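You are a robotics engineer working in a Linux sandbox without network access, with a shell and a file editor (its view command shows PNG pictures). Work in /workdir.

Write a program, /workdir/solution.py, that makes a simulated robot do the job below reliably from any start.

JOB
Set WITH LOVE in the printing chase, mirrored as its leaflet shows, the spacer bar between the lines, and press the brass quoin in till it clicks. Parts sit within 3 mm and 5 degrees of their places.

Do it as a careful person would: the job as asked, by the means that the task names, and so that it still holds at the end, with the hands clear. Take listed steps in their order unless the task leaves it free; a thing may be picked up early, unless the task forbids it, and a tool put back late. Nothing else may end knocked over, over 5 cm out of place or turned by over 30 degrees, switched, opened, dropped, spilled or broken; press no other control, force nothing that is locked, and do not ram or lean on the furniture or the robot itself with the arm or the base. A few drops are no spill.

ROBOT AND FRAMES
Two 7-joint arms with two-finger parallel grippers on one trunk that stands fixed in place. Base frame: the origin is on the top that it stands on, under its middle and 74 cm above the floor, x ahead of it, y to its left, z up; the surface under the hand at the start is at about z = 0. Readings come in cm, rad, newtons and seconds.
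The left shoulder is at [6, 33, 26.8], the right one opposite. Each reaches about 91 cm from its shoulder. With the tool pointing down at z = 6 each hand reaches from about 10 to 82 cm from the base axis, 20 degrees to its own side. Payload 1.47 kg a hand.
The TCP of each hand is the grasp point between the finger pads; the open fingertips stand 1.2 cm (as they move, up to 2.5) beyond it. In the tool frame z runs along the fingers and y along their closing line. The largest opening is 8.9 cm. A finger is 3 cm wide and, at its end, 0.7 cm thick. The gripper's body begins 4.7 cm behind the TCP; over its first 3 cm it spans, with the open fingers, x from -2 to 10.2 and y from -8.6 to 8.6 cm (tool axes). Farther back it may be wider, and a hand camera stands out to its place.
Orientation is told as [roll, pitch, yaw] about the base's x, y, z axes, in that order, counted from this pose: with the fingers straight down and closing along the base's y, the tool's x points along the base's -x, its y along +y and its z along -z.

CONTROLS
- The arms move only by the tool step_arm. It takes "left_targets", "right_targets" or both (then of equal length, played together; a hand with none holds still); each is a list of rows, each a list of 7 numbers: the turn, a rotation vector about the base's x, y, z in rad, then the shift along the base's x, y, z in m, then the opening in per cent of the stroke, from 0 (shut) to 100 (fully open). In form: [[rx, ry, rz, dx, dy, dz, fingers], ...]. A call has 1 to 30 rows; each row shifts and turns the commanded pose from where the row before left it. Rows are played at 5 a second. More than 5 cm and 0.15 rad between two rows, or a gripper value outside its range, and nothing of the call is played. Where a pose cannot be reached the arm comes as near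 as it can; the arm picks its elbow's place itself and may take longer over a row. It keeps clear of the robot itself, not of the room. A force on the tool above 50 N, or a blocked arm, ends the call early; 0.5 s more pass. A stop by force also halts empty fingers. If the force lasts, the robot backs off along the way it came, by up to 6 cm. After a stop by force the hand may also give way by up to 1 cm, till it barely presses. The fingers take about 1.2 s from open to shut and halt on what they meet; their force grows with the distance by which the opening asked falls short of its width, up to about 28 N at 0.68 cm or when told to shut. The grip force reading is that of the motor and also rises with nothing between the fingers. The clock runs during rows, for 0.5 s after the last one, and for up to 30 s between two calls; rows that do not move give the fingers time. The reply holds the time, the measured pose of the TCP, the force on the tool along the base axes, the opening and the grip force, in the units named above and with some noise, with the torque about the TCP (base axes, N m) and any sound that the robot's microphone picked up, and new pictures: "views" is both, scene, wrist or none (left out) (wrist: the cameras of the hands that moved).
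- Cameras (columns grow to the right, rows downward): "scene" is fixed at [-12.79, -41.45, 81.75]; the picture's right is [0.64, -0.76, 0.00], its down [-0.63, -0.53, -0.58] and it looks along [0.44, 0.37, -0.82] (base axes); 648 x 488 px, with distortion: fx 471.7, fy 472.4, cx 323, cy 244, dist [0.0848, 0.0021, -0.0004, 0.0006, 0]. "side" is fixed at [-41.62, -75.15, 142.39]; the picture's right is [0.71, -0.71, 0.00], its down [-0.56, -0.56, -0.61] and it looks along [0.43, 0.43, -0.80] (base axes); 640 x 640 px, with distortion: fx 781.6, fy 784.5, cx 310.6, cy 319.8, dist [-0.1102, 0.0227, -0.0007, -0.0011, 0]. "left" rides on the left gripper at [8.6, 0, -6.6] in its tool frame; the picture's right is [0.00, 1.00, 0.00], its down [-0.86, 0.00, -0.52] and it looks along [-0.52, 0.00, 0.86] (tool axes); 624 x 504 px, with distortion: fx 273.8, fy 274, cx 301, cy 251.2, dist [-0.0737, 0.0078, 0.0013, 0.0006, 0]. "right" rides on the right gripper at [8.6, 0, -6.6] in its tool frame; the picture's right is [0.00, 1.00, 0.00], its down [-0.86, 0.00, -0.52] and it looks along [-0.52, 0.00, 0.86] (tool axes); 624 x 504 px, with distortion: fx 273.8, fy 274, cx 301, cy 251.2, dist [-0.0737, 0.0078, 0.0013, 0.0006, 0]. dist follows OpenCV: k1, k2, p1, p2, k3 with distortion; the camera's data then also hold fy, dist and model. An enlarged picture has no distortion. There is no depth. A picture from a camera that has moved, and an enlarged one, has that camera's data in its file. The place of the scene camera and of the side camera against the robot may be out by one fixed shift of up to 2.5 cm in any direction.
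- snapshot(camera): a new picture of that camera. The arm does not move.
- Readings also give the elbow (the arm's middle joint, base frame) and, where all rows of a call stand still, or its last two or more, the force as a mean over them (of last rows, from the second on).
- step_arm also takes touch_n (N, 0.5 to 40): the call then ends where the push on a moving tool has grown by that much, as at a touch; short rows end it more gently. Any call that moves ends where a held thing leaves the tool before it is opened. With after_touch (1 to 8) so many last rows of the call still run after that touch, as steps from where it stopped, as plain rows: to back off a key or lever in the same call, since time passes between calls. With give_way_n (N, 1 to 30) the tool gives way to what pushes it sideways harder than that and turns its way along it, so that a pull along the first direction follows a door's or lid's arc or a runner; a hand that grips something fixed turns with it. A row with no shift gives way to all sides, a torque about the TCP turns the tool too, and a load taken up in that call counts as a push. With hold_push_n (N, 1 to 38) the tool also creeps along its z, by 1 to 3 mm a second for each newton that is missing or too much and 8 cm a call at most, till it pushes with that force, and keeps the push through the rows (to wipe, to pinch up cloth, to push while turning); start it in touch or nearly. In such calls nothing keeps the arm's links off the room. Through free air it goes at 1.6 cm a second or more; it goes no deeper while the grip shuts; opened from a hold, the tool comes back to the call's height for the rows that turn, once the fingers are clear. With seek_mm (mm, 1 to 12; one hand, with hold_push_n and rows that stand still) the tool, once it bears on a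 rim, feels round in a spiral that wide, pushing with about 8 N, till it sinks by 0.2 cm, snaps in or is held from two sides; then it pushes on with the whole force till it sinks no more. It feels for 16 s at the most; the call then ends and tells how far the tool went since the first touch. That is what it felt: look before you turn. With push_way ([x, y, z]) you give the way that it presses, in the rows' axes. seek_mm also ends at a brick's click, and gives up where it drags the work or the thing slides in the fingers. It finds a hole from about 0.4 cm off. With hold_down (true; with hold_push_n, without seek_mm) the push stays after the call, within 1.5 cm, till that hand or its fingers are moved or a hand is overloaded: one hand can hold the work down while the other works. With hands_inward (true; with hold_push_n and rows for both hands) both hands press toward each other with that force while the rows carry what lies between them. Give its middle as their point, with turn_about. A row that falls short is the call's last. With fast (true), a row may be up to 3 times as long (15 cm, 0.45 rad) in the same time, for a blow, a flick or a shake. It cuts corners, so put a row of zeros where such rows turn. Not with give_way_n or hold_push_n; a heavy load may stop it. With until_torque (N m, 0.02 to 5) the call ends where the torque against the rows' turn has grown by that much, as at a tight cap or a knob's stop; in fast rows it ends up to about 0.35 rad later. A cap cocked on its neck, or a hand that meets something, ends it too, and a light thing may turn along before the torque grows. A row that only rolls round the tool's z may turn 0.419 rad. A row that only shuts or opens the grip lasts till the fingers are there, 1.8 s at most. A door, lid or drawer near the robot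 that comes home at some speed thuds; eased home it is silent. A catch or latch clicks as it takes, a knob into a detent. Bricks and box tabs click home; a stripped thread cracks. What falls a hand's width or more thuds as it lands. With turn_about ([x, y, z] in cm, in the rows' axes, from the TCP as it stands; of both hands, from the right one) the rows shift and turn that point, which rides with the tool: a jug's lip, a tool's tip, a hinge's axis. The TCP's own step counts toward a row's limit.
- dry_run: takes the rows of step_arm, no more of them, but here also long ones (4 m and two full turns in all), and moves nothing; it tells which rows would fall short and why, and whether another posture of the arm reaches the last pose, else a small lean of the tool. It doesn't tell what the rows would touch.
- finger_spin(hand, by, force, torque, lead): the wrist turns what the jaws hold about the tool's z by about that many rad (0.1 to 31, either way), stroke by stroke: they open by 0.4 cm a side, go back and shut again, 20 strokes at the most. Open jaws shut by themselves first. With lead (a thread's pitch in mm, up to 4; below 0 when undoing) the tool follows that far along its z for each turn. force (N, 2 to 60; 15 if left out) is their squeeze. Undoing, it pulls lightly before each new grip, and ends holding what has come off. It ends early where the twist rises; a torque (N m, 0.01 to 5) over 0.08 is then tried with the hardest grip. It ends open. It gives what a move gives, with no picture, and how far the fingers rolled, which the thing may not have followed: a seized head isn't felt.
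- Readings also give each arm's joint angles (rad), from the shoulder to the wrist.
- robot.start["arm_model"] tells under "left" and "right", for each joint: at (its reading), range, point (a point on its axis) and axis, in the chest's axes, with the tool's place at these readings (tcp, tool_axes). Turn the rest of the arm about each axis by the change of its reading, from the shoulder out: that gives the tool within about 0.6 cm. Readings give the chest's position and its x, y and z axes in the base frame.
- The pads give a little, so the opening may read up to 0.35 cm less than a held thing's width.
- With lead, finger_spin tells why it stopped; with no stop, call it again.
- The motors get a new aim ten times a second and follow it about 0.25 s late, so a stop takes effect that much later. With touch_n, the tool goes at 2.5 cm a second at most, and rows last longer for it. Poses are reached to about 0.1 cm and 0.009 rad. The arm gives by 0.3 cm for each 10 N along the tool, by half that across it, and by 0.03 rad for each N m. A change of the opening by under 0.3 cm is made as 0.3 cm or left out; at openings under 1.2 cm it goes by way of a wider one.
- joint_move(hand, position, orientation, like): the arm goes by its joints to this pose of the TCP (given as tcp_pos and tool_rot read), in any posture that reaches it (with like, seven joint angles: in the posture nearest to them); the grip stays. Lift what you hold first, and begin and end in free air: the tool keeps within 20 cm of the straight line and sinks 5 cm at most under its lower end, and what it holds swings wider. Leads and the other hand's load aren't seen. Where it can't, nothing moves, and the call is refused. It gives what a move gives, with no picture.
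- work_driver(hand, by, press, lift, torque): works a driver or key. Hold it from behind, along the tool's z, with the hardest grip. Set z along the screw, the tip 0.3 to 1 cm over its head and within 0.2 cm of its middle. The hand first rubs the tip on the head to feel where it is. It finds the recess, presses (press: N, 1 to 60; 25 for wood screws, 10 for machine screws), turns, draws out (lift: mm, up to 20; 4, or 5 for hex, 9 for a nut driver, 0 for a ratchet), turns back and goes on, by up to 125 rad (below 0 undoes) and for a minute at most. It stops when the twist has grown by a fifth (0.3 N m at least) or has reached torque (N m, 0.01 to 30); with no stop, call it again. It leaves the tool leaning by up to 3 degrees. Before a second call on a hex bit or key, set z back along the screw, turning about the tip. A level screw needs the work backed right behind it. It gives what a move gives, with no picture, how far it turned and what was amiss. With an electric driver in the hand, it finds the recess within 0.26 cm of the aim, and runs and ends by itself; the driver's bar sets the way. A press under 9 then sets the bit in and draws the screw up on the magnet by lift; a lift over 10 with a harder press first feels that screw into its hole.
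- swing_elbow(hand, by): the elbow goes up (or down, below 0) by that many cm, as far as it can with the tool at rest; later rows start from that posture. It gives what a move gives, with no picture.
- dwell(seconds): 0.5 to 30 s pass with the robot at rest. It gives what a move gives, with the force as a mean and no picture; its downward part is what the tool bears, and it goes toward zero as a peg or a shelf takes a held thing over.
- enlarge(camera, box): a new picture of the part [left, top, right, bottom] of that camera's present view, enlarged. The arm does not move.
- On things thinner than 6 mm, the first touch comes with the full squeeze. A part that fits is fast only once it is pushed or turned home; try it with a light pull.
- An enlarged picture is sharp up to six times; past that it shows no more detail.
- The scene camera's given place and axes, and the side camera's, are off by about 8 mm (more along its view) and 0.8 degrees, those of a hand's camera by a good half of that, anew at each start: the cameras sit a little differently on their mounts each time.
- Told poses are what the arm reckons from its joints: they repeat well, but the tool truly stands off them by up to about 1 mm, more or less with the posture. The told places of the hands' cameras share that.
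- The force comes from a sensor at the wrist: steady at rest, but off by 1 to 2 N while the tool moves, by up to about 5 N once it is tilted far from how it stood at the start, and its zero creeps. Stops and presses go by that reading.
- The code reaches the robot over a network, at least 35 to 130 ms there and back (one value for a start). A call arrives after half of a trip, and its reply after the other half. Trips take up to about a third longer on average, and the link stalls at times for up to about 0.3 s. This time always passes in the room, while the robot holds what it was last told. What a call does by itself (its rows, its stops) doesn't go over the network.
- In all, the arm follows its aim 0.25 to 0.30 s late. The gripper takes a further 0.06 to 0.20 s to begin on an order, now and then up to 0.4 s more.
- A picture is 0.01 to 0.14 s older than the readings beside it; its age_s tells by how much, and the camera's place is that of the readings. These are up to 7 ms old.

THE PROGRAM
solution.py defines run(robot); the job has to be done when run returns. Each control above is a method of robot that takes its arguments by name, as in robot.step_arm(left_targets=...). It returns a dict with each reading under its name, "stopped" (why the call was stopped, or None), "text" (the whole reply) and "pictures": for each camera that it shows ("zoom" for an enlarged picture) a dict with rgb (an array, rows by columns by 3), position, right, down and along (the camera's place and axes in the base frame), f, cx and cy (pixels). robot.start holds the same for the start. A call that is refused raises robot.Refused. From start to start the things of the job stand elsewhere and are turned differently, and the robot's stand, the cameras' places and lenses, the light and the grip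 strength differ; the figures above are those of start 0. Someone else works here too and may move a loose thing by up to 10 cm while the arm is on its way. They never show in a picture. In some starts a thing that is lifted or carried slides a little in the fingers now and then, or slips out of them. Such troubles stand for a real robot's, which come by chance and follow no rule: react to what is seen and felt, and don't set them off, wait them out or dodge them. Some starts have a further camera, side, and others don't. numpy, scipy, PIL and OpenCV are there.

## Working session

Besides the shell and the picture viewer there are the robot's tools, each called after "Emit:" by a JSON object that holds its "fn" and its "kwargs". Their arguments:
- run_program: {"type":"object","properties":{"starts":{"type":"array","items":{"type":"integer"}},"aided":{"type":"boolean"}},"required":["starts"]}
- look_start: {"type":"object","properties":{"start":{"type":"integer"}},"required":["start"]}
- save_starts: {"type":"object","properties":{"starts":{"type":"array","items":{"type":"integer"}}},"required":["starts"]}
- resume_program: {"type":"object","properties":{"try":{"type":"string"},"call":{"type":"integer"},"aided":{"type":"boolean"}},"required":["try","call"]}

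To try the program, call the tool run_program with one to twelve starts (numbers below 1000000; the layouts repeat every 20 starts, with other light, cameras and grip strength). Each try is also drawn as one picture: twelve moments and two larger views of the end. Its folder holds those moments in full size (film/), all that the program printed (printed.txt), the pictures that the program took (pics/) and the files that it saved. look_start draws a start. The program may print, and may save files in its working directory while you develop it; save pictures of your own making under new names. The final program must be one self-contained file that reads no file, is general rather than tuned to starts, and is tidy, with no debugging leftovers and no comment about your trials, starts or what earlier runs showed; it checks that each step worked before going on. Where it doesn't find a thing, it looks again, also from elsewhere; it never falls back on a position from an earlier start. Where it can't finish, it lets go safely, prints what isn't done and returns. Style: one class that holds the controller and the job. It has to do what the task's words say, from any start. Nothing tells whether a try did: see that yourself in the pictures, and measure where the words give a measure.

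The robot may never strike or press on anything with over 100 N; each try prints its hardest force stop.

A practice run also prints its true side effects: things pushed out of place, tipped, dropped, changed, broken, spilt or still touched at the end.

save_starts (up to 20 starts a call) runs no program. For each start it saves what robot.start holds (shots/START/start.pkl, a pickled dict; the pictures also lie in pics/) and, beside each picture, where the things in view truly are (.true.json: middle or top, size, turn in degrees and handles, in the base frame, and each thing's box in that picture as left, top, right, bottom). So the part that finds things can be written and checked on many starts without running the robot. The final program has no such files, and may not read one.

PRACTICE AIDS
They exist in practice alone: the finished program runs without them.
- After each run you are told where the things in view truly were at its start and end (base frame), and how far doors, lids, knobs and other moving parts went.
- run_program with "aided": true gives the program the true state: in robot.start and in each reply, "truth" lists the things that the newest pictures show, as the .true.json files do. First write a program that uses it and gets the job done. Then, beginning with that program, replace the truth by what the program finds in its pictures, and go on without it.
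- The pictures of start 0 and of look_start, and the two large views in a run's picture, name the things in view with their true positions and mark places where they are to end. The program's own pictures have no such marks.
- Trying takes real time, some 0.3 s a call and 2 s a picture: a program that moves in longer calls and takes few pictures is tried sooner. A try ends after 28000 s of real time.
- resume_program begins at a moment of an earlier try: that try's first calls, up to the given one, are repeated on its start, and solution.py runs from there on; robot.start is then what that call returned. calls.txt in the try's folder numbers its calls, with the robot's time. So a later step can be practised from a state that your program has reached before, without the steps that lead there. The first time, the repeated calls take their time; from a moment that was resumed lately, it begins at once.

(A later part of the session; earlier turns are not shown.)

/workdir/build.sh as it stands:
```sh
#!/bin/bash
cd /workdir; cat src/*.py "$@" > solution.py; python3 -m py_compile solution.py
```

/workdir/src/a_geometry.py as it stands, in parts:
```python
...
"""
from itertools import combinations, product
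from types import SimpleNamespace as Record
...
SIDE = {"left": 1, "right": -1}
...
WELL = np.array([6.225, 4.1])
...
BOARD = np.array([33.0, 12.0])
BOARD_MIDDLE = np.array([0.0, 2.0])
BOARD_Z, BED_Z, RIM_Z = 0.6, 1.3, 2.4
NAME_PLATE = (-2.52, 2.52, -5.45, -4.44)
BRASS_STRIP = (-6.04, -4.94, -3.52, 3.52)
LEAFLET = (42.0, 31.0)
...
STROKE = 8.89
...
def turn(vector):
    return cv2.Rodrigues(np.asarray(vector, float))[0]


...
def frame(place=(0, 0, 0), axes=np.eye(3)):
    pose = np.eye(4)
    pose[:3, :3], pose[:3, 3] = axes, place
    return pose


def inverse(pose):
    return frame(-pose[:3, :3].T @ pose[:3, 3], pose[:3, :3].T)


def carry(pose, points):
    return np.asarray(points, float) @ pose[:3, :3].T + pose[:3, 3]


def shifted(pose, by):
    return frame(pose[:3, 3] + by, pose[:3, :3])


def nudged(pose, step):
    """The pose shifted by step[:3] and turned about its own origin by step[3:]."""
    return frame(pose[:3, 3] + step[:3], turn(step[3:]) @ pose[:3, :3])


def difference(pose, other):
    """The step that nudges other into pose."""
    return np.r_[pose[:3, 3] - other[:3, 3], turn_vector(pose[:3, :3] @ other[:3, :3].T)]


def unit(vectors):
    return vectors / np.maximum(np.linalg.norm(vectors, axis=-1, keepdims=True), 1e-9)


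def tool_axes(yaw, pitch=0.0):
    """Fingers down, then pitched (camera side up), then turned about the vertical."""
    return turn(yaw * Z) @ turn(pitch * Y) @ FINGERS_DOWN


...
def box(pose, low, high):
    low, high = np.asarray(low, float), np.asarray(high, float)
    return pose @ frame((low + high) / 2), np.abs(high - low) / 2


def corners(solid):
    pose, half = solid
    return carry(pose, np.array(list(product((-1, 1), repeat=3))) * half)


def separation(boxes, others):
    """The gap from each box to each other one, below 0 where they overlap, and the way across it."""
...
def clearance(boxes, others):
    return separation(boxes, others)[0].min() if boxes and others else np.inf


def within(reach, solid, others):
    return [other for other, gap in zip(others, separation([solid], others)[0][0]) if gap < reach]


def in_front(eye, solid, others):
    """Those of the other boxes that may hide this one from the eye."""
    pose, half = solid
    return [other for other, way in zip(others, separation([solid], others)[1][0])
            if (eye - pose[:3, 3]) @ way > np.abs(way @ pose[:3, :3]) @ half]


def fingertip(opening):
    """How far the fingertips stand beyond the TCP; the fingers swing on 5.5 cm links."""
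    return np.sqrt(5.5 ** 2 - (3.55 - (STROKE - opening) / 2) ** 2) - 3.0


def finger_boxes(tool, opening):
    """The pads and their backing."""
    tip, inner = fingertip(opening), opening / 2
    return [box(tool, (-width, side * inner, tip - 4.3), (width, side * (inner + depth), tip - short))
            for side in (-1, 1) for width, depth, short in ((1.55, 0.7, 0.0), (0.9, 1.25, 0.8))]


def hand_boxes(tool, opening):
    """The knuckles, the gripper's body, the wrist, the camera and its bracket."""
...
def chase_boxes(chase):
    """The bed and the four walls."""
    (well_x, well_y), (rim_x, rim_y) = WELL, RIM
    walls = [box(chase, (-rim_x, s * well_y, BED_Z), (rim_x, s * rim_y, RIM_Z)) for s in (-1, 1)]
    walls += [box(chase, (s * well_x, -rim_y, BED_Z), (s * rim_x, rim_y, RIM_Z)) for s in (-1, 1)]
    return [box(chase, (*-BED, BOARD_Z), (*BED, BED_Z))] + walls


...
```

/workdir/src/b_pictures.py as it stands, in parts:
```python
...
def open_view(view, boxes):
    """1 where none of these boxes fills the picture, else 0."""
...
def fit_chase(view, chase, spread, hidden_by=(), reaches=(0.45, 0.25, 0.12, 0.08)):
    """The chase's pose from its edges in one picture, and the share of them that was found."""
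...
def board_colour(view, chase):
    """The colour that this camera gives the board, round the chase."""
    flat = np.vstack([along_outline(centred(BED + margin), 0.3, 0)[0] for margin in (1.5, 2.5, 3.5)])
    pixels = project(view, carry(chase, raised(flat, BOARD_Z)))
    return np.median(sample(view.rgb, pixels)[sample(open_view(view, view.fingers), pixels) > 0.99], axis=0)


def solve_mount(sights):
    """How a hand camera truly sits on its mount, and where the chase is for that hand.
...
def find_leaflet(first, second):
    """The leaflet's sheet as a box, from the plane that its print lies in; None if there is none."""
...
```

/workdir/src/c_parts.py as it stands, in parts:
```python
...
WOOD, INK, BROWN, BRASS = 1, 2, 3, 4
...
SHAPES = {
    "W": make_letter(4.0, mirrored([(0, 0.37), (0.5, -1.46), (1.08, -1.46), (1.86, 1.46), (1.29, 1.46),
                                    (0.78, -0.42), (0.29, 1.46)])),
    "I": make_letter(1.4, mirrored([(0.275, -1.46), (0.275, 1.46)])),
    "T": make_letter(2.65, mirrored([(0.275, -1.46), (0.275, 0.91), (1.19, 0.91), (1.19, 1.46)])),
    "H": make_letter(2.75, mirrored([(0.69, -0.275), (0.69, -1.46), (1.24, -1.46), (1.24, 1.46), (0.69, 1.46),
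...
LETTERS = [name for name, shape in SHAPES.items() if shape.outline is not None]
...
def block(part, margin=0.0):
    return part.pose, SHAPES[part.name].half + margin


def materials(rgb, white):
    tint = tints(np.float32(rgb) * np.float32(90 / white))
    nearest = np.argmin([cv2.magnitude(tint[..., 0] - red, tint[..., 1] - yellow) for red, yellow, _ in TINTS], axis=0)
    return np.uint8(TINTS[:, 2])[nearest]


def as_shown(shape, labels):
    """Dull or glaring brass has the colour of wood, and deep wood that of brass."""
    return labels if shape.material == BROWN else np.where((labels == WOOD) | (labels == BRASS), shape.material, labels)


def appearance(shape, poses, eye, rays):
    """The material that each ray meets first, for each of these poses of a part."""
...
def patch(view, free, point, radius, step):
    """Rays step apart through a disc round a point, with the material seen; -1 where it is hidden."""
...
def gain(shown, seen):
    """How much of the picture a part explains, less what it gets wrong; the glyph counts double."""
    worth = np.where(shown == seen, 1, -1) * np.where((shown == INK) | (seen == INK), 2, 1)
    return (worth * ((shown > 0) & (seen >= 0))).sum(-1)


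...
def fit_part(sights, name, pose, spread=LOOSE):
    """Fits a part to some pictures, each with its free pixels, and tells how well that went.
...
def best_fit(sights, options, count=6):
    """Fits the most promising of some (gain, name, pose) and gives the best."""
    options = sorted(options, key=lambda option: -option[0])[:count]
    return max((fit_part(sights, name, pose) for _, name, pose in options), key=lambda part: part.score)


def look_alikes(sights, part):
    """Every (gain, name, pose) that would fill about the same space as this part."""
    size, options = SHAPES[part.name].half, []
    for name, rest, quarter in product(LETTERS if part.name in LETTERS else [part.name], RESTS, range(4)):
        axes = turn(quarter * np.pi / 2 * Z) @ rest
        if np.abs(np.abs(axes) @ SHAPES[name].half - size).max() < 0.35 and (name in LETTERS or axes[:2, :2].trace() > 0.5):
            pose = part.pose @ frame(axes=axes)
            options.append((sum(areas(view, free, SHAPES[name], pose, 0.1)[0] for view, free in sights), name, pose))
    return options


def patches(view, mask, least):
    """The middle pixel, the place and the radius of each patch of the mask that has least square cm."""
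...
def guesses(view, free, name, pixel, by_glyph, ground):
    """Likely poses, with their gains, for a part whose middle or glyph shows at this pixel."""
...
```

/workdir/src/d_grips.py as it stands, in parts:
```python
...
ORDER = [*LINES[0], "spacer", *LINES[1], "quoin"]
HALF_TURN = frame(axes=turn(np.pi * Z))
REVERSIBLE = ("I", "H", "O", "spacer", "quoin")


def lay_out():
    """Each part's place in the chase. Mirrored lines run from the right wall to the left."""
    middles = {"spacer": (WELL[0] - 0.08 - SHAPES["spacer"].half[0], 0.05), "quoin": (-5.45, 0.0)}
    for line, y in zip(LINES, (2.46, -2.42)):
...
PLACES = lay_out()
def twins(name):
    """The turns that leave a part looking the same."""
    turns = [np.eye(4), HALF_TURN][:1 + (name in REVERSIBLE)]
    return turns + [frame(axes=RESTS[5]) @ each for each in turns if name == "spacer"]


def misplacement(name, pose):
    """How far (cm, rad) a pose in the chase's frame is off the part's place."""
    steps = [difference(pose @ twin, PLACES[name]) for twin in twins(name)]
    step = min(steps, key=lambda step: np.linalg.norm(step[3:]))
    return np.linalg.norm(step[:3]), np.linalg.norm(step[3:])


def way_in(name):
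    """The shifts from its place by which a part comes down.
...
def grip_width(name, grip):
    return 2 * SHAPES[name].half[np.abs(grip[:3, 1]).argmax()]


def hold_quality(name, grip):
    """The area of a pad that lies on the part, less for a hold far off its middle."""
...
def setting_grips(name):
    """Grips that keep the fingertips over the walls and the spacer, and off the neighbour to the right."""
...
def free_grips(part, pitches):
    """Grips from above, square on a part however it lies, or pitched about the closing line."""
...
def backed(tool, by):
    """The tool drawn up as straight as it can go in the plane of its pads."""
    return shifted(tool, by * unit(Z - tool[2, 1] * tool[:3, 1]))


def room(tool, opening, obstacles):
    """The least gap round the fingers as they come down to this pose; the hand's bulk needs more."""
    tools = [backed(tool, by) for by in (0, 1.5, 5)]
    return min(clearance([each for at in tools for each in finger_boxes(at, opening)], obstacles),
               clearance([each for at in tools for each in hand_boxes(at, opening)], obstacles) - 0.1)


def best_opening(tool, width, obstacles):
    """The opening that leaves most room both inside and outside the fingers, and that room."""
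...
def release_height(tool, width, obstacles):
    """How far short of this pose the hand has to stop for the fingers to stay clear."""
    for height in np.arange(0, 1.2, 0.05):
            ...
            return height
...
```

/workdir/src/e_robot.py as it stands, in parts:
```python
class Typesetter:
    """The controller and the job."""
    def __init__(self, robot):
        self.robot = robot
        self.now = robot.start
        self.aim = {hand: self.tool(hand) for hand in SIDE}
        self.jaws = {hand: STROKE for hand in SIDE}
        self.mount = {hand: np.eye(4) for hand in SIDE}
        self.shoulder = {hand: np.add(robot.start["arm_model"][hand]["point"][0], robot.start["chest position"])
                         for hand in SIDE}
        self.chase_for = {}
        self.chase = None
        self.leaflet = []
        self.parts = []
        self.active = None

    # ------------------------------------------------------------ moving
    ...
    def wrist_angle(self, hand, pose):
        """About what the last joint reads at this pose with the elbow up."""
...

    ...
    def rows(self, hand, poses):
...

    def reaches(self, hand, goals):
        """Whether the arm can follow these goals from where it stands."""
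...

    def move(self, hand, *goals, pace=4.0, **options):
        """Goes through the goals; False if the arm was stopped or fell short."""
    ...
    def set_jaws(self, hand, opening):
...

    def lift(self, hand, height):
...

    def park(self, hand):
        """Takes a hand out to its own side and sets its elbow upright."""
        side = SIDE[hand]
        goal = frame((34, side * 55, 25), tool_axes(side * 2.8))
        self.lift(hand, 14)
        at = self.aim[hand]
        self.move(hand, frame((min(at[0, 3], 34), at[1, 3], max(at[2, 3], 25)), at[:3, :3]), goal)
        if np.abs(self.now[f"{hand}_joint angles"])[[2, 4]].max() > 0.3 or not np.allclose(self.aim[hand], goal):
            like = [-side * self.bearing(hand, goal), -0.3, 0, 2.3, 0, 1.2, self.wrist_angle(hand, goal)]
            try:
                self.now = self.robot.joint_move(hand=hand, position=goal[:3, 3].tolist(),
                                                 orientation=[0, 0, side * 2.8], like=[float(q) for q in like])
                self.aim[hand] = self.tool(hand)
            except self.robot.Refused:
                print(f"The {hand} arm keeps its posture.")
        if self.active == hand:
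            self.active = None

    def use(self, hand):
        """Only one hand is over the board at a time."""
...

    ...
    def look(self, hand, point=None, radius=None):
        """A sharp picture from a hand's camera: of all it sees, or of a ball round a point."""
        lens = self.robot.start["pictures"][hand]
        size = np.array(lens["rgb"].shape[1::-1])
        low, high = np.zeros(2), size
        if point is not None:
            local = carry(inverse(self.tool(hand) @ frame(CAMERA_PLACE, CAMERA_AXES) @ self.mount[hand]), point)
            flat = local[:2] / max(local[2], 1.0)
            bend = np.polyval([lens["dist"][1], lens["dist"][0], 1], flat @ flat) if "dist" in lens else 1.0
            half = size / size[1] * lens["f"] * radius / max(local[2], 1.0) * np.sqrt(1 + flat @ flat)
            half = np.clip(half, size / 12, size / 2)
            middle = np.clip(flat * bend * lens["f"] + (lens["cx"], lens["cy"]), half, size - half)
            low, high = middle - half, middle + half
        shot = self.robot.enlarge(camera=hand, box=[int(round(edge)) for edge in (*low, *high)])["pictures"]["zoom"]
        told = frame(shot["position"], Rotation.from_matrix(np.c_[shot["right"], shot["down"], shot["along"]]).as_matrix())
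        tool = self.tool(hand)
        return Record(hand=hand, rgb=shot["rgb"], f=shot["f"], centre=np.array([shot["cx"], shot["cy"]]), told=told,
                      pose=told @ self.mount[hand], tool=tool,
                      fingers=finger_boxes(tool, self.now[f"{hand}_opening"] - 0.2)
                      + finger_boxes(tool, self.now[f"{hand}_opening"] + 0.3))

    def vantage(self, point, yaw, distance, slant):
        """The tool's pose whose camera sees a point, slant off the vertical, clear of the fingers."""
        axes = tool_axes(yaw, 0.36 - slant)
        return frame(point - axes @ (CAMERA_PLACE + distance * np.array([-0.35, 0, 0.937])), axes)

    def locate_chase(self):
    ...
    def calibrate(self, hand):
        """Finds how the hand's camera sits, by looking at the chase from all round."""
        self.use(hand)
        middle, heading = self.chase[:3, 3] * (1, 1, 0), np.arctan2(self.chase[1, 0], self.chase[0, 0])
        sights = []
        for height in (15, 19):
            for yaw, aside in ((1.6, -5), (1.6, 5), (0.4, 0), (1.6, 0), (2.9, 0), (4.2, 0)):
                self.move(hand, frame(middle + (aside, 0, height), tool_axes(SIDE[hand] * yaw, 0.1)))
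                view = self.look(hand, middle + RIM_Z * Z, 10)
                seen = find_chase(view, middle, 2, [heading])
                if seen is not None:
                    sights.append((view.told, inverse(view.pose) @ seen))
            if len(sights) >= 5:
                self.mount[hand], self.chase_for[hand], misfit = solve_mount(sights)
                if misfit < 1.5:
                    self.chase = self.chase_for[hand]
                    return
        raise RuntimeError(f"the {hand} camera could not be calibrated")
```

```bash
cd /workdir && python3 - <<'E'
p='src/c_parts.py'; s=open(p).read()
s=s.replace("""        if np.abs(np.abs(axes) @ SHAPES[name].half - size).max() < 0.35 and (name in LETTERS or axes[:2, :2].trace() > 0.5):
""","""        alike = np.abs(np.abs(axes) @ SHAPES[name].half - size).max() < 0.35
        if alike and (name in LETTERS or axes.diagonal()[size.argmax()] > 0.5):
""")
open(p,'w').write(s)

p='src/d_grips.py'; s=open(p).read()
s=s.replace('''REVERSIBLE = ("I", "H", "O", "spacer", "quoin")
''','''REVERSIBLE = ("I", "H", "O", "spacer", "quoin")
TABLE = box(np.eye(4), (-8, -100, -2), (90, 100, 0))
CARRY_Z = 8.6
ROOMY = 0.15
MOVE, TIP, RIGHT, SET = range(4)
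''')
s+='''

def resting(name, grip, up, spot, yaw):
    """A held part's pose on the board with this axis of it upward, and the tool at this yaw."""
    axes = tool_axes(yaw, np.arctan2(up @ grip[:3, 0], -up @ grip[:3, 2])) @ grip[:3, :3].T
    return frame((*spot[:2], BOARD_Z + np.abs(up) @ SHAPES[name].half), axes)


def takings(part, obstacles, aims):
    """Ways to take a part, best first, each with its aim.

    SET goes to the chase. The others go to a free spot on the board: RIGHT turns the top up,
    TIP lays an overturned part on its side and MOVE only gets it into the open.
    """
    name, upward = part.name, np.abs(part.pose[2, :3]).argmax()
    up = np.eye(3)[upward] * np.sign(part.pose[2, upward])
    choices = []
    if SET in aims and part.sure:
        choices += [(SET, twin @ grip, twin) for twin in twins(name) if (part.pose @ twin)[2, 2] > 0.8
                    for grip in setting_grips(name)]
    if RIGHT in aims and up[2] < 0.5 and name != "spacer":
        for grip in free_grips(part, (-0.42, 1.15)):
            new_up = np.cross(grip[:3, 1], up) * np.sign(up @ grip[:3, 0])
            if new_up[2] > up[2] + 0.5:
                choices.append((RIGHT if new_up[2] > 0.5 else TIP, grip, new_up))
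    if MOVE in aims:
        choices += [(MOVE, grip, up) for grip in free_grips(part, (0, -0.3, 0.35, 0.7))]
    near, options = within(22, block(part), obstacles), []
    for aim, grip, setting in choices:
        width, quality = grip_width(name, grip), hold_quality(name, grip)
        if quality > 0.3:
            opening, gap = best_opening(part.pose @ grip, width, near)
            if aim != SET:
                gap = min(gap, room(resting(name, grip, setting, (9, 0), 0) @ grip, width, [shifted_table()]))
            options.append(Record(aim=aim, grip=grip, setting=setting, opening=opening, gap=gap,
                                  merit=min(gap, 0.5) + 0.1 * min(quality, 2.0) + 0.1 * abs((part.pose @ grip)[2, 2])))
    return sorted(options, key=lambda option: (-min(option.gap, ROOMY), -option.aim, -option.merit))
'''
s=s.replace("[shifted_table()]","[BOARD_LEVEL]").replace("CARRY_Z = 8.6","BOARD_LEVEL = box(np.eye(4), (-50, -50, -2), (50, 50, BOARD_Z))\nCARRY_Z = 8.6").replace("setting, (9, 0), 0)","setting, (0, 0), 0)")
open(p,'w').write(s)

p='src/e_robot.py'; s=open(p).read()
s=s.replace('''        self.chase_for = {}
        self.chase = None
        self.leaflet = []
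        self.parts = []
        self.active = None
''','''        self.white = {}
        self.chase = self.board = self.leaflet = None
        self.parts, self.doubts, self.last_seen = [], [], {}
        self.active = self.held = None
        self.locked = False
''')
s=s.replace('''    def park(self, hand):''','''    def route(self, start, goal):
        """Goals that lead over the parts; the hand turns over the board, away from leaflet and trunk."""
        ends = [shifted(pose, max(0.0, CARRY_Z - pose[2, 3]) * Z) for pose in (start, goal)]
        step = difference(*ends)
        if np.linalg.norm(step[:3]) < 7 and np.linalg.norm(step[3:]) < 0.3:
            return [*ends, goal]
        depths = [carry(inverse(self.board), pose[:3, 3])[1] for pose in ends]
        inward = [shifted(pose, (np.clip(depth, -3, 4) - depth) * self.board[:3, 1]) for pose, depth in zip(ends, depths)]
        return [ends[0], *inward, ends[1], goal]

    def travel(self, hand, goal):
        self.use(hand)
        goals = self.route(self.aim[hand], goal)
        return self.reaches(hand, goals) and self.move(hand, *goals)

    def park(self, hand):''')
s=s.replace('''        self.lift(hand, 14)
        at = self.aim[hand]
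        self.move(hand, frame((min(at[0, 3], 34), at[1, 3], max(at[2, 3], 25)), at[:3, :3]), goal)
''','''        self.lift(hand, 12)
        at = self.aim[hand]
        inward = frame((np.clip(at[0, 3], 24, 34), *at[1:3, 3]), at[:3, :3])
        self.jaws[hand] = STROKE
        self.move(hand, inward, shifted(inward, max(0.0, 25 - at[2, 3]) * Z), goal)
''')
a=s.index('        tool = self.tool(hand)\n        return Record(hand=hand'); b=s.index('    def vantage')
s=s[:a]+'''        tool, opening = self.tool(hand), self.now[f"{hand}_opening"]
        return Record(rgb=shot["rgb"], f=shot["f"], centre=np.array([shot["cx"], shot["cy"]]), told=told,
                      pose=told @ self.mount[hand], tool=tool,
                      labels=materials(shot["rgb"], self.white[hand]) if hand in self.white else None,
                      fingers=finger_boxes(tool, opening + 0.1) + hand_boxes(tool, opening)[:1])

'''+s[b:]
s=s.replace('''                self.mount[hand], self.chase_for[hand], misfit = solve_mount(sights)
                if misfit < 1.5:
                    self.chase = self.chase_for[hand]
                    return
''','''                self.mount[hand], chase, misfit = solve_mount(sights)
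                if misfit < 1.5:
                    self.shift_chase(chase)
                    self.board = chase
                    self.move(hand, frame(middle + 19 * Z, tool_axes(SIDE[hand] * 1.6, 0.1)))
                    self.white[hand] = board_colour(self.look(hand), chase)
                    return
''')
s+='''
    def locate_leaflet(self, hand):
        heading = np.arctan2(self.board[1, 1], self.board[0, 1])
        views = []
        for aside in (-9, 7, -2, -16, 12):
            goal = frame(carry(self.board, (aside * SIDE[hand], -2, 21)), tool_axes(heading + SIDE[hand] * 0.15, -0.25))
            if self.travel(hand, goal):
                view = self.look(hand, carry(self.board, (0, 26, 8)), 24)
                for other in views:
                    self.leaflet = find_leaflet(other, view)
                    if self.leaflet is not None:
                        return
                views.append(view)
        print("The leaflet was not made out; keeping clear of the table behind the board.")
        self.leaflet = box(self.board @ frame((0, 18, 0), turn(np.pi / 3 * X)), (-35, 0, -0.4), (35, LEAFLET[1], 0))

    def shift_chase(self, chase):
        """Takes a new pose of the chase, and the parts in it along."""
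        for part in self.parts:
            if self.in_chase(part.pose[:3, 3]):
                part.pose = chase @ inverse(self.chase) @ part.pose
        self.chase = chase

    def in_chase(self, point):
        return (np.abs(carry(inverse(self.chase), point)[:2]) < WELL).all()

    def recheck_chase(self, hand, held=()):
        """Sees the chase anew from where the hand is; False if it isn't there."""
        view = self.look(hand, self.chase[:3, 3] + RIM_Z * Z, 10)
        hiders = [block(part, 0.1) for part in self.parts] + list(held)
        chase, share = fit_chase(view, self.chase, np.repeat([0.2, 0.01], 3), hiders)
        if share > 0.6:
            self.shift_chase(chase)
        return share > 0.6

    # ------------------------------------------------------------ knowing the parts

    def obstacles(self, but=None):
        board = box(self.board, (*BOARD_MIDDLE - BOARD, -1), (*BOARD_MIDDLE + BOARD, BOARD_Z))
        return [TABLE, board, self.leaflet, *chase_boxes(self.chase), *(block(part) for part in self.parts if part is not but)]

    def sight(self, view, solid, but=None):
        """A picture with the pixels in which nothing known hides this box."""
        return view, open_view(view, in_front(view.pose[:3, 3], solid, view.fingers + self.obstacles(but)[1:]))

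    def unexplained(self, view):
        """The pixels with the colour of a part that nothing known accounts for."""
        sheet, half = self.leaflet
        known = [block(part, 0.2) for part in self.parts] + [box(sheet, 2.5 * Y - half, half)]
        for (left, right, near, far), z in ((NAME_PLATE, RIM_Z), (BRASS_STRIP, BED_Z)):
            known.append(box(self.chase, (left - 0.25, near - 0.25, z), (right + 0.25, far + 0.25, z + 0.1)))
        return (view.labels > 0) & (open_view(view, known + view.fingers) > 0)

    def forget(self, part):
        self.parts = [other for other in self.parts if other is not part]
        self.last_seen[part.name] = part.pose[:3, 3]

    def note(self, part):
        """A part that is seen replaces what was known of it and of its place."""
        for other in self.parts:
            if part.sure and other.sure and other.name == part.name or clearance([block(part)], [block(other)]) < -0.6:
                self.forget(other)
        self.parts.append(part)

    def recheck(self, hand, part):
        """Brings a part's pose up to date, or forgets it if it isn't there."""
        view = self.look(hand, part.pose[:3, 3], np.linalg.norm(block(part)[1]) + 1.2)
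        sights = [self.sight(view, block(part), part)]
        fit = fit_part(sights, part.name, part.pose)
        if fit.found and (fit.share > 0.6 or fit.sure):
            part.pose, part.sure = fit.pose, part.sure or fit.sure and fit.share > 0.8
        elif fit.share > 0.5:
            self.forget(part)

    def examine(self, hand, point, radius):
        """Works out which parts make up a coloured patch: glyphs first, then plain blocks."""
        view = self.look(hand, point, radius + 1.5)
        for colours, names, least in (((INK,), LETTERS, 0.7), ((BROWN,), ["spacer"], 4), ((WOOD, BRASS), LETTERS + ["quoin"], 3)):
            for pixel, place, _ in patches(view, self.unexplained(view) & np.isin(view.labels, colours), least):
                if np.linalg.norm(place - point) < radius + 1:
                    sights = [self.sight(view, (frame(place), np.full(3, 0.5)))]
                    ground = BED_Z if self.in_chase(place) else BOARD_Z / 2
                    part = best_fit(sights, [guess for name in names
                                             for guess in guesses(*sights[0], name, pixel, INK in colours, ground)])
                    if part.found and not part.sure:
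                        part = best_fit(sights, look_alikes(sights, part))
                    if part.found and part.share > 0.75:
                        self.note(part)

    def scan(self, hand, middle, radius):
        """Brings all that lies within radius of a point up to date, from where the hand is."""
        def near(point):
            return np.linalg.norm((point - middle)[:2]) < radius and point[0] > -3

        for part in [part for part in self.parts if near(part.pose[:3, 3])]:
            self.recheck(hand, part)
        view = self.look(hand)
        for _, point, size in patches(view, self.unexplained(view), 2.5):
            if near(point) and size < 12:
                self.examine(hand, point, size)
        self.doubts += [point for _, point, size in patches(view, self.unexplained(view), 2.5) if near(point) and size < 12]

    def hands_for(self, point):
        return sorted(SIDE, key=lambda hand: -SIDE[hand] * (point[1] + 2 * SIDE.get(self.active, 0)))

    def survey(self, point, distance, radius, swing=0.0):
        """Looks straight down on a point, or from as near to that as a hand gets."""
        middle = self.board[:3, 3] + (point - self.board[:3, 3]) @ self.board[:3, 0] * self.board[:3, 0]
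        for hand, share, extra in product(self.hands_for(point), (0, 0.5, 1), (0, 0.8)):
            goal = self.vantage(point + share * (middle - point), SIDE[hand] * (np.pi / 2 + swing + extra), distance, 0.05)
            self.jaws[hand] = STROKE
            if room(goal, STROKE, self.obstacles()) > 2 and self.travel(hand, goal):
                return self.scan(hand, point, radius)

    def inspect(self, part):
        """Looks at a block from its sides, to learn what it is and where it has its top."""
        middle, sights = part.pose[:3, 3], []
        hand = self.hands_for(middle)[0]
        ways = [sign * axis for axis in part.pose[:3, :3].T for sign in (1, -1) if abs(axis[2]) < 0.7]
        for way in sorted(ways, key=lambda way: -abs(way @ part.pose[:3, 2]) - 0.1 * way @ part.pose[:3, 2]):
            goal = self.vantage(middle, np.arctan2(-way[1], -way[0]), 21, 0.7)
            if room(goal, STROKE, self.obstacles()) > 2 and self.travel(hand, goal):
                sights.append(self.sight(self.look(hand, middle, np.linalg.norm(block(part)[1]) + 1.2), block(part), part))
                fit = best_fit(sights, look_alikes(sights, part))
                if fit.sure:
                    break
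        if sights:
            self.forget(part)
            if fit.found:
                self.note(fit)

    def named(self, name):
        return next((part for part in self.parts if part.name == name and part.sure), None)

    def blanks(self, name):
        """The blocks that may turn out to be this part, the likeliest first."""
        kin = LETTERS if name in LETTERS else [name]
        return sorted((part for part in self.parts if not part.sure and part.name in kin), key=lambda part: part.name != name)

    def find(self, name):
        """The part, or a block that may be it; looks ever farther afield for it."""
        def looks():
            if name in self.last_seen:
                yield self.last_seen[name], 26, 16
            while self.doubts:
                point = self.doubts.pop()
                if clearance([(frame(point), np.zeros(3))], [block(part) for part in self.parts]) > 0.5:
                    yield point, 24, 6, 0.7
                    break
            for swing, depth in ((0.0, 0), (0.9, -12), (-0.5, 8)):
                for aside in (0, -20, -40, 20, 40):
                    yield carry(self.board, (aside, depth, 0)), 35, 28, swing

        for look in looks():
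            if self.named(name) or self.blanks(name):
                break
            self.survey(*look)
        if not self.named(name) and not self.blanks(name):
            raise RuntimeError(f"the {name} was not found")
        for part in self.blanks(name):
            if not self.named(name):
                self.inspect(part)
        return self.named(name) or next(iter(self.blanks(name)), None)

    # ------------------------------------------------------------ planning

    def free_spots(self, hand, part):
        """Spots on the hand's side of the board, the roomiest first."""
        spots = [carry(self.board, (-SIDE[hand] * x, y, 2)) for x in range(14, 29, 2) for y in range(-5, 9, 2)]
        gaps = separation([(frame(spot), np.zeros(3)) for spot in spots], self.obstacles(part)[2:])[0].min(1)
        return [spots[k] for k in np.argsort(-gaps, kind="stable")[:24:3]]

    def destinations(self, hand, part, option):
        """Where the part may go with this grip: to its place, or to a spot from which the job goes on."""
        if option.aim == SET:
            yield self.chase @ PLACES[part.name] @ inverse(option.setting)
            return
        obstacles = self.obstacles(part)
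        for spot, yaw in product(self.free_spots(hand, part), (1.57, 2.35, 3.14, 0.8, 3.9, 4.7)):
            pose = resting(part.name, option.grip, option.setting, spot, SIDE[hand] * yaw)
            moved = Record(name=part.name, pose=pose, sure=True)
            if min(room(pose @ option.grip, option.opening, obstacles[2:]), clearance([block(moved)], obstacles[2:])) > 1.0:
                if any(onward.gap >= ROOMY and abs(self.wrist_angle(hand, pose @ onward.grip)) < 2.4
                       for onward in takings(moved, obstacles, (SET, RIGHT))):
                    yield pose

    def plan(self, part):
        """The hand, the grip and the destination for a part's next move."""
        obstacles = self.obstacles(part)
        for aims, least in (((SET, RIGHT), ROOMY), ((MOVE,), ROOMY), ((SET, RIGHT, MOVE), -0.8)):
            options = [option for option in takings(part, obstacles, aims) if option.gap >= least]
            for hand in self.hands_for(part.pose[:3, 3]) if options else ():
                self.use(hand)
                tried = set()
                if aims[0] == SET and least > 0:
                    options.sort(key=lambda option: -option.merit - option.aim + 0.15 * self.strain(hand, part, option))
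                for option in options:
                    tool, kind = part.pose @ option.grip, (option.aim, *np.round(option.grip[:3, :3], 1).flat, *np.ravel(option.setting))
                    if kind in tried:
                        continue
                    tried.add(kind)
                    fetch = [*self.route(self.aim[hand], backed(tool, 6)), tool]
                    if not self.reaches(hand, fetch):
                        continue
                    for target in islice(self.destinations(hand, part, option), 3):
                        end = target @ option.grip
                        if self.reaches(hand, [*fetch, *self.route(tool, end)]):
                            return hand, option, target
        raise RuntimeError(f"no hand can take the {part.name}")

    def strain(self, hand, part, option):
        """How near to the end of its travel the wrist comes with this grip."""
        poses = [part.pose] + [self.chase @ inverse(option.setting)] if option.aim == SET else [part.pose]
        return sum(max(0.0, abs(self.wrist_angle(hand, pose @ option.grip)) - 1.8) for pose in poses)

    # ------------------------------------------------------------ picking and putting

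    def pick(self, part):
        """Takes a part; gives the hand, the option and the destination, or None if it didn't come."""
        for _ in range(3):
            hand, option, target = self.plan(part)
            planned = part.pose
            self.jaws[hand] = option.opening
            if not self.travel(hand, backed(planned @ option.grip, 6)):
                self.park(hand)
                continue
            self.scan(hand, planned[:3, 3], 8)
            if not any(other is part for other in self.parts):
                return None
            tool, step = part.pose @ option.grip, difference(part.pose, planned)
            if (np.linalg.norm(step[:3]) < 1.0 and np.linalg.norm(step[3:]) < 0.15
                    and room(tool, option.opening, self.obstacles(part)) > min(option.gap, ROOMY) - 0.12):
                break
        else:
            return None
        self.move(hand, backed(tool, 3))
        down = self.move(hand, tool, pace=0.5, touch_n=6) or np.linalg.norm(difference(tool, self.tool(hand))[:3]) < 0.2
        width = grip_width(part.name, option.grip)
        if down and self.set_jaws(hand, width - 1.0) > width - 0.6:
            self.forget(part)
            self.held = Record(name=part.name, sure=part.sure, grip=option.grip, width=width)
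            self.move(hand, backed(tool, 2.5), pace=1.0)
            self.lift(hand, CARRY_Z)
            if self.see_held(hand):
                return hand, option, target
        else:
            self.set_jaws(hand, option.opening)
            self.move(hand, backed(self.aim[hand], 6), pace=2.0)
            self.scan(hand, planned[:3, 3], 12)
        return None

    def see_held(self, hand):
        """Measures how the part sits in the fingers; False if it has left them."""
        held, shape = self.held, SHAPES[self.held.name]
        expected = self.tool(hand) @ inverse(held.grip)
        self.last_seen[held.name] = expected[:3, 3] * (1, 1, 0)
        if self.now[f"{hand}_opening"] < held.width - 0.7:
            self.held = None
            return False
        view = self.look(hand, expected[:3, 3], np.linalg.norm(shape.half) + 1.2)
        sights = [self.sight(view, (expected, shape.half))]
        axes = np.kron(np.eye(2), view.tool[:3, :3])
        spread = axes @ np.diag(1 / np.square([0.5, 0.15, 0.5, 0.02, 0.3, 0.02])) @ axes.T
        slid = np.array([nudged(expected, axes @ (x, 0, z, 0, tip, 0)) for x, z, tip in product(
            np.arange(-1.2, 1.3, 0.3), np.arange(-0.6, 1.0, 0.3), np.arange(-0.6, 0.7, 0.2))])
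        rays, seen = patch(*sights[0], expected[:3, 3], np.linalg.norm(shape.half) + 1.0, 0.15)
        likeliest = slid[gain(appearance(shape, slid, view.pose[:3, 3], rays), as_shown(shape, seen)).argmax()]
        fit = max((fit_part(sights, held.name, pose, spread) for pose in (expected, likeliest)), key=lambda fit: fit.score)
        held.seen = fit.found
        if fit.found:
            held.grip = inverse(fit.pose) @ view.tool
        return True

    def lower(self, hand, goals):
        """Goes gently from goal to goal, giving way to what it touches; False if blocked on the way down."""
        slack = np.zeros(3)
        for before, goal in zip(goals, goals[1:]):
            if not self.move(hand, shifted(goal, slack), pace=0.4, touch_n=6):
                way = unit(goal[:3, 3] - before[:3, 3])
                short = (goal[:3, 3] + slack - self.tool(hand)[:3, 3]) @ way
                if way[2] < -0.7 and self.tool(hand)[2, 3] > goals[-1][2, 3] + 0.3:
                    return False
                slack -= (short + 0.03) * way
        return True

    def let_go(self, hand):
        """Opens just enough to free the part, rises, and looks at how it lies."""
        held, self.held = self.held, None
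        part = Record(name=held.name, sure=held.sure, pose=self.tool(hand) @ inverse(held.grip))
        self.set_jaws(hand, held.width + 0.55)
        self.move(hand, backed(self.aim[hand], 2.5), pace=1.0)
        self.jaws[hand] = STROKE
        self.move(hand, backed(self.aim[hand], 5))
        self.parts.append(part)
        if self.in_chase(part.pose[:3, 3]):
            self.recheck_chase(hand)
        self.scan(hand, part.pose[:3, 3], 4)

    def set_in(self, hand, twin):
        """Brings the held part to its place in the chase; False if it is still in the hand."""
        held = self.held

        def goals():
            return [self.chase @ shifted(PLACES[held.name], shift) @ inverse(twin) @ held.grip for shift in way_in(held.name)]

        for _ in range(3):
            arrived = self.travel(hand, goals()[0])
            if not self.see_held(hand):
                return True
            if not arrived:
                continue
            if not held.seen or not self.recheck_chase(hand, [(self.tool(hand) @ inverse(held.grip), SHAPES[held.name].half + 0.1)]):
                return False
            way = goals()
            height = release_height(way[-1], held.width, self.obstacles())
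            if height > (0.45 if self.fumbles < 2 else 1.1):
                self.fumbles += 1
                return False
            way = [shifted(goal, max(0.0, way[-1][2, 3] + height - goal[2, 3]) * Z) for goal in way]
            if self.move(hand, way[0]) and self.lower(hand, way) and self.now[f"{hand}_opening"] > held.width - 0.7:
                self.let_go(hand)
                return True
            self.lift(hand, way[0][2, 3])
        return False

    def set_aside(self, hand, target=None):
        """Puts the held part down on the board, at the target or at any free spot."""
        held = self.held
        if target is None:
            up = max((sign * axis for axis in np.eye(3) for sign in (1, -1)), key=lambda up: -up @ held.grip[:3, 2])
            poses = [resting(held.name, held.grip, up, spot, SIDE[hand] * yaw)
                     for spot, yaw in product(self.free_spots(hand, None), (1.57, 3.14, 0.8))]
            target = max(poses, key=lambda pose: min(1.5, room(pose @ held.grip, held.width + 1, self.obstacles()[2:]),
                                                     clearance([(pose, SHAPES[held.name].half)], self.obstacles()[2:])))
        arrived = self.travel(hand, shifted(target @ held.grip, 4 * Z))
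        if self.see_held(hand):
            end = target @ held.grip if arrived else shifted(self.aim[hand], -CARRY_Z * Z)
            self.lower(hand, [self.aim[hand], shifted(end, 1.5 * Z), shifted(end, -0.1 * Z)])
            self.let_go(hand)

    # ------------------------------------------------------------ the job

    def is_set(self, name):
        part = self.named(name)
        if part is None:
            return False
        pose = inverse(self.chase) @ part.pose
        if name == "quoin" and not self.locked:
            pose = shifted(pose, -np.clip(pose[2, 3] - PLACES[name][2, 3], 0, 0.8) * Z)
        away, askew = misplacement(name, pose)
        return away < 0.22 and askew < 0.06

    def push_spacer(self, hand):
        """Slides the spacer up to the first line with the shut fingers."""
        pose = inverse(self.chase) @ self.named("spacer").pose
        near = (corners((pose, SHAPES["spacer"].half))[:, 1].min() - WELL[1]) / 2
        tool = self.chase @ frame((PLACES["spacer"][0, 3], near, 2.0 + fingertip(0)), tool_axes(np.pi * (hand == "left")))
        self.jaws[hand] = 0.0
        if self.travel(hand, shifted(tool, 3 * Z)) and self.move(hand, tool, pace=0.4, touch_n=5):
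            end = PLACES["spacer"][1, 3] - SHAPES["spacer"].half[1] - 0.7 + 0.15
            self.move(hand, shifted(tool, (end - near) * self.chase[:3, 1]), pace=0.2, touch_n=5)
            self.move(hand, shifted(self.aim[hand], -0.3 * self.chase[:3, 1]))
        self.lift(hand, CARRY_Z)
        self.jaws[hand] = STROKE
        self.lift(hand, 12)
        self.recheck_chase(hand)
        self.scan(hand, self.chase[:3, 3], 7)

    def press_quoin(self):
        """Presses on the quoin's top with the shut fingers, harder each time, till it clicks."""
        top = self.named("quoin").pose[2, 3] + SHAPES["quoin"].half[2]
        hand = "left"
        tool = self.chase @ frame((PLACES["quoin"][0, 3] - 1.0, 0, 0), tool_axes(np.pi))
        tool[2, 3] = top + fingertip(0)
        self.jaws[hand] = 0.0
        if self.travel(hand, shifted(tool, 1.5 * Z)):
            self.move(hand, shifted(tool, -0.5 * Z), pace=0.3, touch_n=4)
            for force in (15, 25, 35):
                if self.heard_click():
                    break
                self.now = self.robot.step_arm(**{f"{hand}_targets": self.rows(hand, [self.aim[hand]] * 11)}, hold_push_n=force)
                self.aim[hand] = self.tool(hand)
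            self.locked = self.heard_click()
        self.lift(hand, CARRY_Z)

    def heard_click(self):
        return "click" in self.now["text"]

    def advance(self, name):
        """Makes one move toward getting a part into its place."""
        part = self.find(name)
        taken = part and self.pick(part)
        if taken:
            hand, option, target = taken
            if option.aim != SET:
                self.set_aside(hand, target)
            elif not self.set_in(hand, option.setting):
                self.set_aside(hand)
            elif name == "spacer" and self.named(name) and self.in_chase(self.named(name).pose[:3, 3]):
                self.push_spacer(hand)

    def prepare(self):
        self.park("right")
        self.park("left")
        self.locate_chase()
        self.calibrate("left")
        self.locate_leaflet("left")
        for aside in (-4, -30):
            self.survey(carry(self.board, (aside, -2, 0)), 35, 24)
        self.calibrate("right")
        for aside in (10, 30):
            self.survey(carry(self.board, (aside, -2, 0)), 35, 24)

    def work(self):
        self.prepare()
        for name in ORDER:
            self.fumbles = 0
            for _ in range(8):
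                if self.is_set(name):
                    break
                self.advance(name)
            else:
                raise RuntimeError(f"the {name} could not be set")
        self.press_quoin()
        self.park("left")


def run(robot):
    Typesetter(robot).work()
'''
s=s.replace("for hand, share, extra in product(self.hands_for(point), (0, 0.5, 1), (0, 0.8)):","hands = [hand for hand in self.hands_for(point) if hand in self.white]\n        for hand, share, extra in product(hands, (0, 0.5, 1), (0, 0.8)):")
open(p,'w').write(s)
p='src/a_geometry.py'; s=open(p).read()
s=s.replace("combinations, product","combinations, islice, product")
open(p,'w').write(s)
E
cat > devlog.py <<'E'

# ---- development logging
import pickle as _pk, time as _tm, traceback as _tb, sys as _sys
np.set_printoptions(suppress=True,precision=2,linewidth=200)
_LOG=[]; _S=[None]; _D=[0]
def _p(*a): print('%6.1f'%_S[0].now['time_s'],' '*_D[0],*a)
def _ps(pose): return '%s yaw %.1f tilt %.1f'%(pose[:3,3],np.degrees(np.arctan2(pose[1,0],pose[0,0])),np.degrees(np.arccos(np.clip(abs(pose[2,2]),-1,1))))
def _f(x):
    if isinstance(x,Record):
        if hasattr(x,'aim'): return '<aim%d open %.1f gap %.2f grip %s>'%(x.aim,x.opening,x.gap,x.grip[:3,3])
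        if hasattr(x,'name'): return '<%s%s %s>'%(x.name,'' if x.sure else '?',_ps(x.pose))
    if isinstance(x,np.ndarray) and x.shape==(4,4): return _ps(x)
    if isinstance(x,tuple): return '('+', '.join(map(_f,x))+')'
    if isinstance(x,list): return '[%d]'%len(x)
    if isinstance(x,float): return '%.2f'%x
    return str(x)
_look=Typesetter.look
def _logged(self,hand,point=None,radius=None):
    v=_look(self,hand,point,radius)
    d={k:x for k,x in vars(v).items() if k not in('rgb','labels')}; d['by']=[_sys._getframe(1).f_code.co_name]; d['point']=point; d['t']=self.now['time_s']; d['hand']=hand
    d['jpg']=cv2.imencode('.jpg',v.rgb,[cv2.IMWRITE_JPEG_QUALITY,95,cv2.IMWRITE_JPEG_SAMPLING_FACTOR,cv2.IMWRITE_JPEG_SAMPLING_FACTOR_444])[1]
    d['parts']=[(p.name,p.pose.copy(),p.sure) for p in self.parts]; d['chase']=self.chase; d['board']=self.board; d['leaflet']=self.leaflet; d['white']=self.white.get(hand)
    d['held']=self.held and dict(vars(self.held))
    _LOG.append(d); v.n=len(_LOG)-1
    return v
Typesetter.look=_logged
def _wrap(name,after=None,quiet=False):
    fn=getattr(Typesetter,name)
    def w(self,*a,**k):
        if not quiet: _p(name,*map(_f,a))
        _D[0]+=not quiet
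        try: r=fn(self,*a,**k)
        finally: _D[0]-=not quiet
        if after: after(self,r,*a,**k)
        return r
    setattr(Typesetter,name,w)
def _aftermove(s,r,hand,*goals,**k):
    t=s.now['text']
    if not r or 'touch_n' in k or 'sound' in t.lower() or 'heard' in t.lower():
        _p('move',r,s.now['stopped'],'miss',difference(s.tool(hand),goals[-1])*[1,1,1,57,57,57],'F',s.now[hand+'_ft_force'],'open',s.now[hand+'_opening'],[l for l in t.split('\n') if 'sound' in l.lower() or 'heard' in l.lower()] or '')
def _afterheld(s,r,hand):
    _p('held #%d'%(len(_LOG)-1),r,s.held and (getattr(s.held,'seen',None),difference(s.held.grip,_LOG[-1]['held']['grip'])*[1,1,1,57,57,57]),'open',s.now[hand+'_opening'])
def _afterre(s,r,hand,part):
    if not any(p is part for p in s.parts): _p('recheck #%d LOST'%(len(_LOG)-1),_f(part))
    elif s.in_chase(part.pose[:3,3]) and part.name in PLACES: _p('recheck #%d'%(len(_LOG)-1),part.name,'off',min((difference(inverse(s.chase)@part.pose@t,PLACES[part.name]) for t in twins(part.name)),key=lambda d:np.linalg.norm(d[3:]))*[1,1,1,57,57,57])
for _n in ('advance','inspect','survey','set_in','set_aside','push_spacer','press_quoin','park','let_go','calibrate'):
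    if hasattr(Typesetter,_n): _wrap(_n,(lambda s,r,*a,**k:_p('->',r)) if _n=='set_in' else None)
_wrap('move',_aftermove,True); _wrap('see_held',_afterheld,True); _wrap('recheck',_afterre,True)
_wrap('plan',lambda s,r,p:_p('plan',_f(p),_f(r)),True)
_wrap('note',lambda s,r,p:_p('note #%d'%(len(_LOG)-1),_f(p),'share %.2f'%p.share),True)
_wrap('travel',lambda s,r,h,g:r or _p('travel failed',h,_f(g)),True)
_wrap('recheck_chase',lambda s,r,*a:_p('chase #%d'%(len(_LOG)-1),r,_f(s.chase)),True)
_run=run
_init=Typesetter.__init__
def _i(self,robot): _init(self,robot); _S[0]=self
Typesetter.__init__=_i
def run(robot):
    t0=_tm.process_time()
    try: _run(robot)
    except Exception: print(_tb.format_exc())
    _pk.dump((_LOG,None),open('log.pkl','wb'))
    print('cpu %.0f views %d'%(_tm.process_time()-t0,len(_LOG))); print(' '*3000)
E
./build.sh devlog.py
```

```text
(no output)
```

Emit:
{"fn": "run_program", "kwargs": {"starts": [142], "aided": true}}

```text
start 142: the program ran to its end; ended at 397 s after 359 calls; force stops 0; side effects: none; picture: runs/008_start142/film.png
truly, at the start (base frame, cm): wooden w letter middle [26.0, 27.0, 1.8], turned -51.0 degrees; wooden i letter middle [36.5, -9.6, 1.8], turned 102.0 degrees; wooden t letter middle [20.0, -12.5, 1.8], turned -86.0 degrees; wooden h letter middle [29.1, 35.8, 1.8], turned 45.0 degrees; wooden l letter middle [17.8, -28.4, 1.8], turned -22.0 degrees; wooden o letter middle [15.8, 17.6, 1.8], turned 140.0 degrees; wooden v letter middle [26.9, -26.2, 1.8], turned 100.0 degrees; wooden e letter middle [39.8, 13.9, 1.6], turned -105.0 degrees; brown spacer bar middle [35.0, -19.0, 1.3], turned -90.0 degrees; brass spring quoin middle [35.0, 25.0, 1.6], turned 0.0 degrees; greeting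 leaflet middle [53.9, -3.5, 13.3], turned -92.0 degrees; type project board middle [27.0, 3.0, 0.3], turned -90.0 degrees; wooden u letter middle [20.0, -19.3, 1.8], turned -88.0 degrees; iron printing chase middle [25.0, 3.0, 1.5], turned -90.0 degrees
truly, at the end (base frame, cm): wooden w letter middle [27.4, -1.2, 2.5], turned -90.0 degrees; wooden i letter middle [27.4, 1.5, 2.5], turned 90.0 degrees; wooden t letter middle [20.0, -12.5, 1.8], turned -86.0 degrees; wooden h letter middle [29.1, 35.8, 1.8], turned 45.0 degrees; wooden l letter middle [17.8, -28.4, 1.8], turned -22.0 degrees; wooden o letter middle [15.8, 17.6, 1.8], turned 140.0 degrees; wooden v letter middle [26.9, -26.2, 1.8], turned 100.0 degrees; wooden e letter middle [39.9, 13.9, 1.6], turned -105.0 degrees; brown spacer bar middle [35.0, -19.0, 1.3], turned -90.0 degrees; brass spring quoin middle [35.0, 25.0, 1.6], turned 0.0 degrees; iron printing chase middle [25.0, 3.0, 1.5], turned -90.0 degrees; type project board middle [27.0, 3.0, 0.3], turned -90.0 degrees; wooden u letter middle [20.0, -19.3, 1.8], turned -88.0 degrees; greeting leaflet middle [53.9, -3.5, 13.3], turned -92.0 degrees; wooden y letter middle [20.0, 32.1, 1.8], turned -89.0 degrees; sealed card blank case middle [54.0, 76.0, 4.7], turned -93.0 degrees
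```

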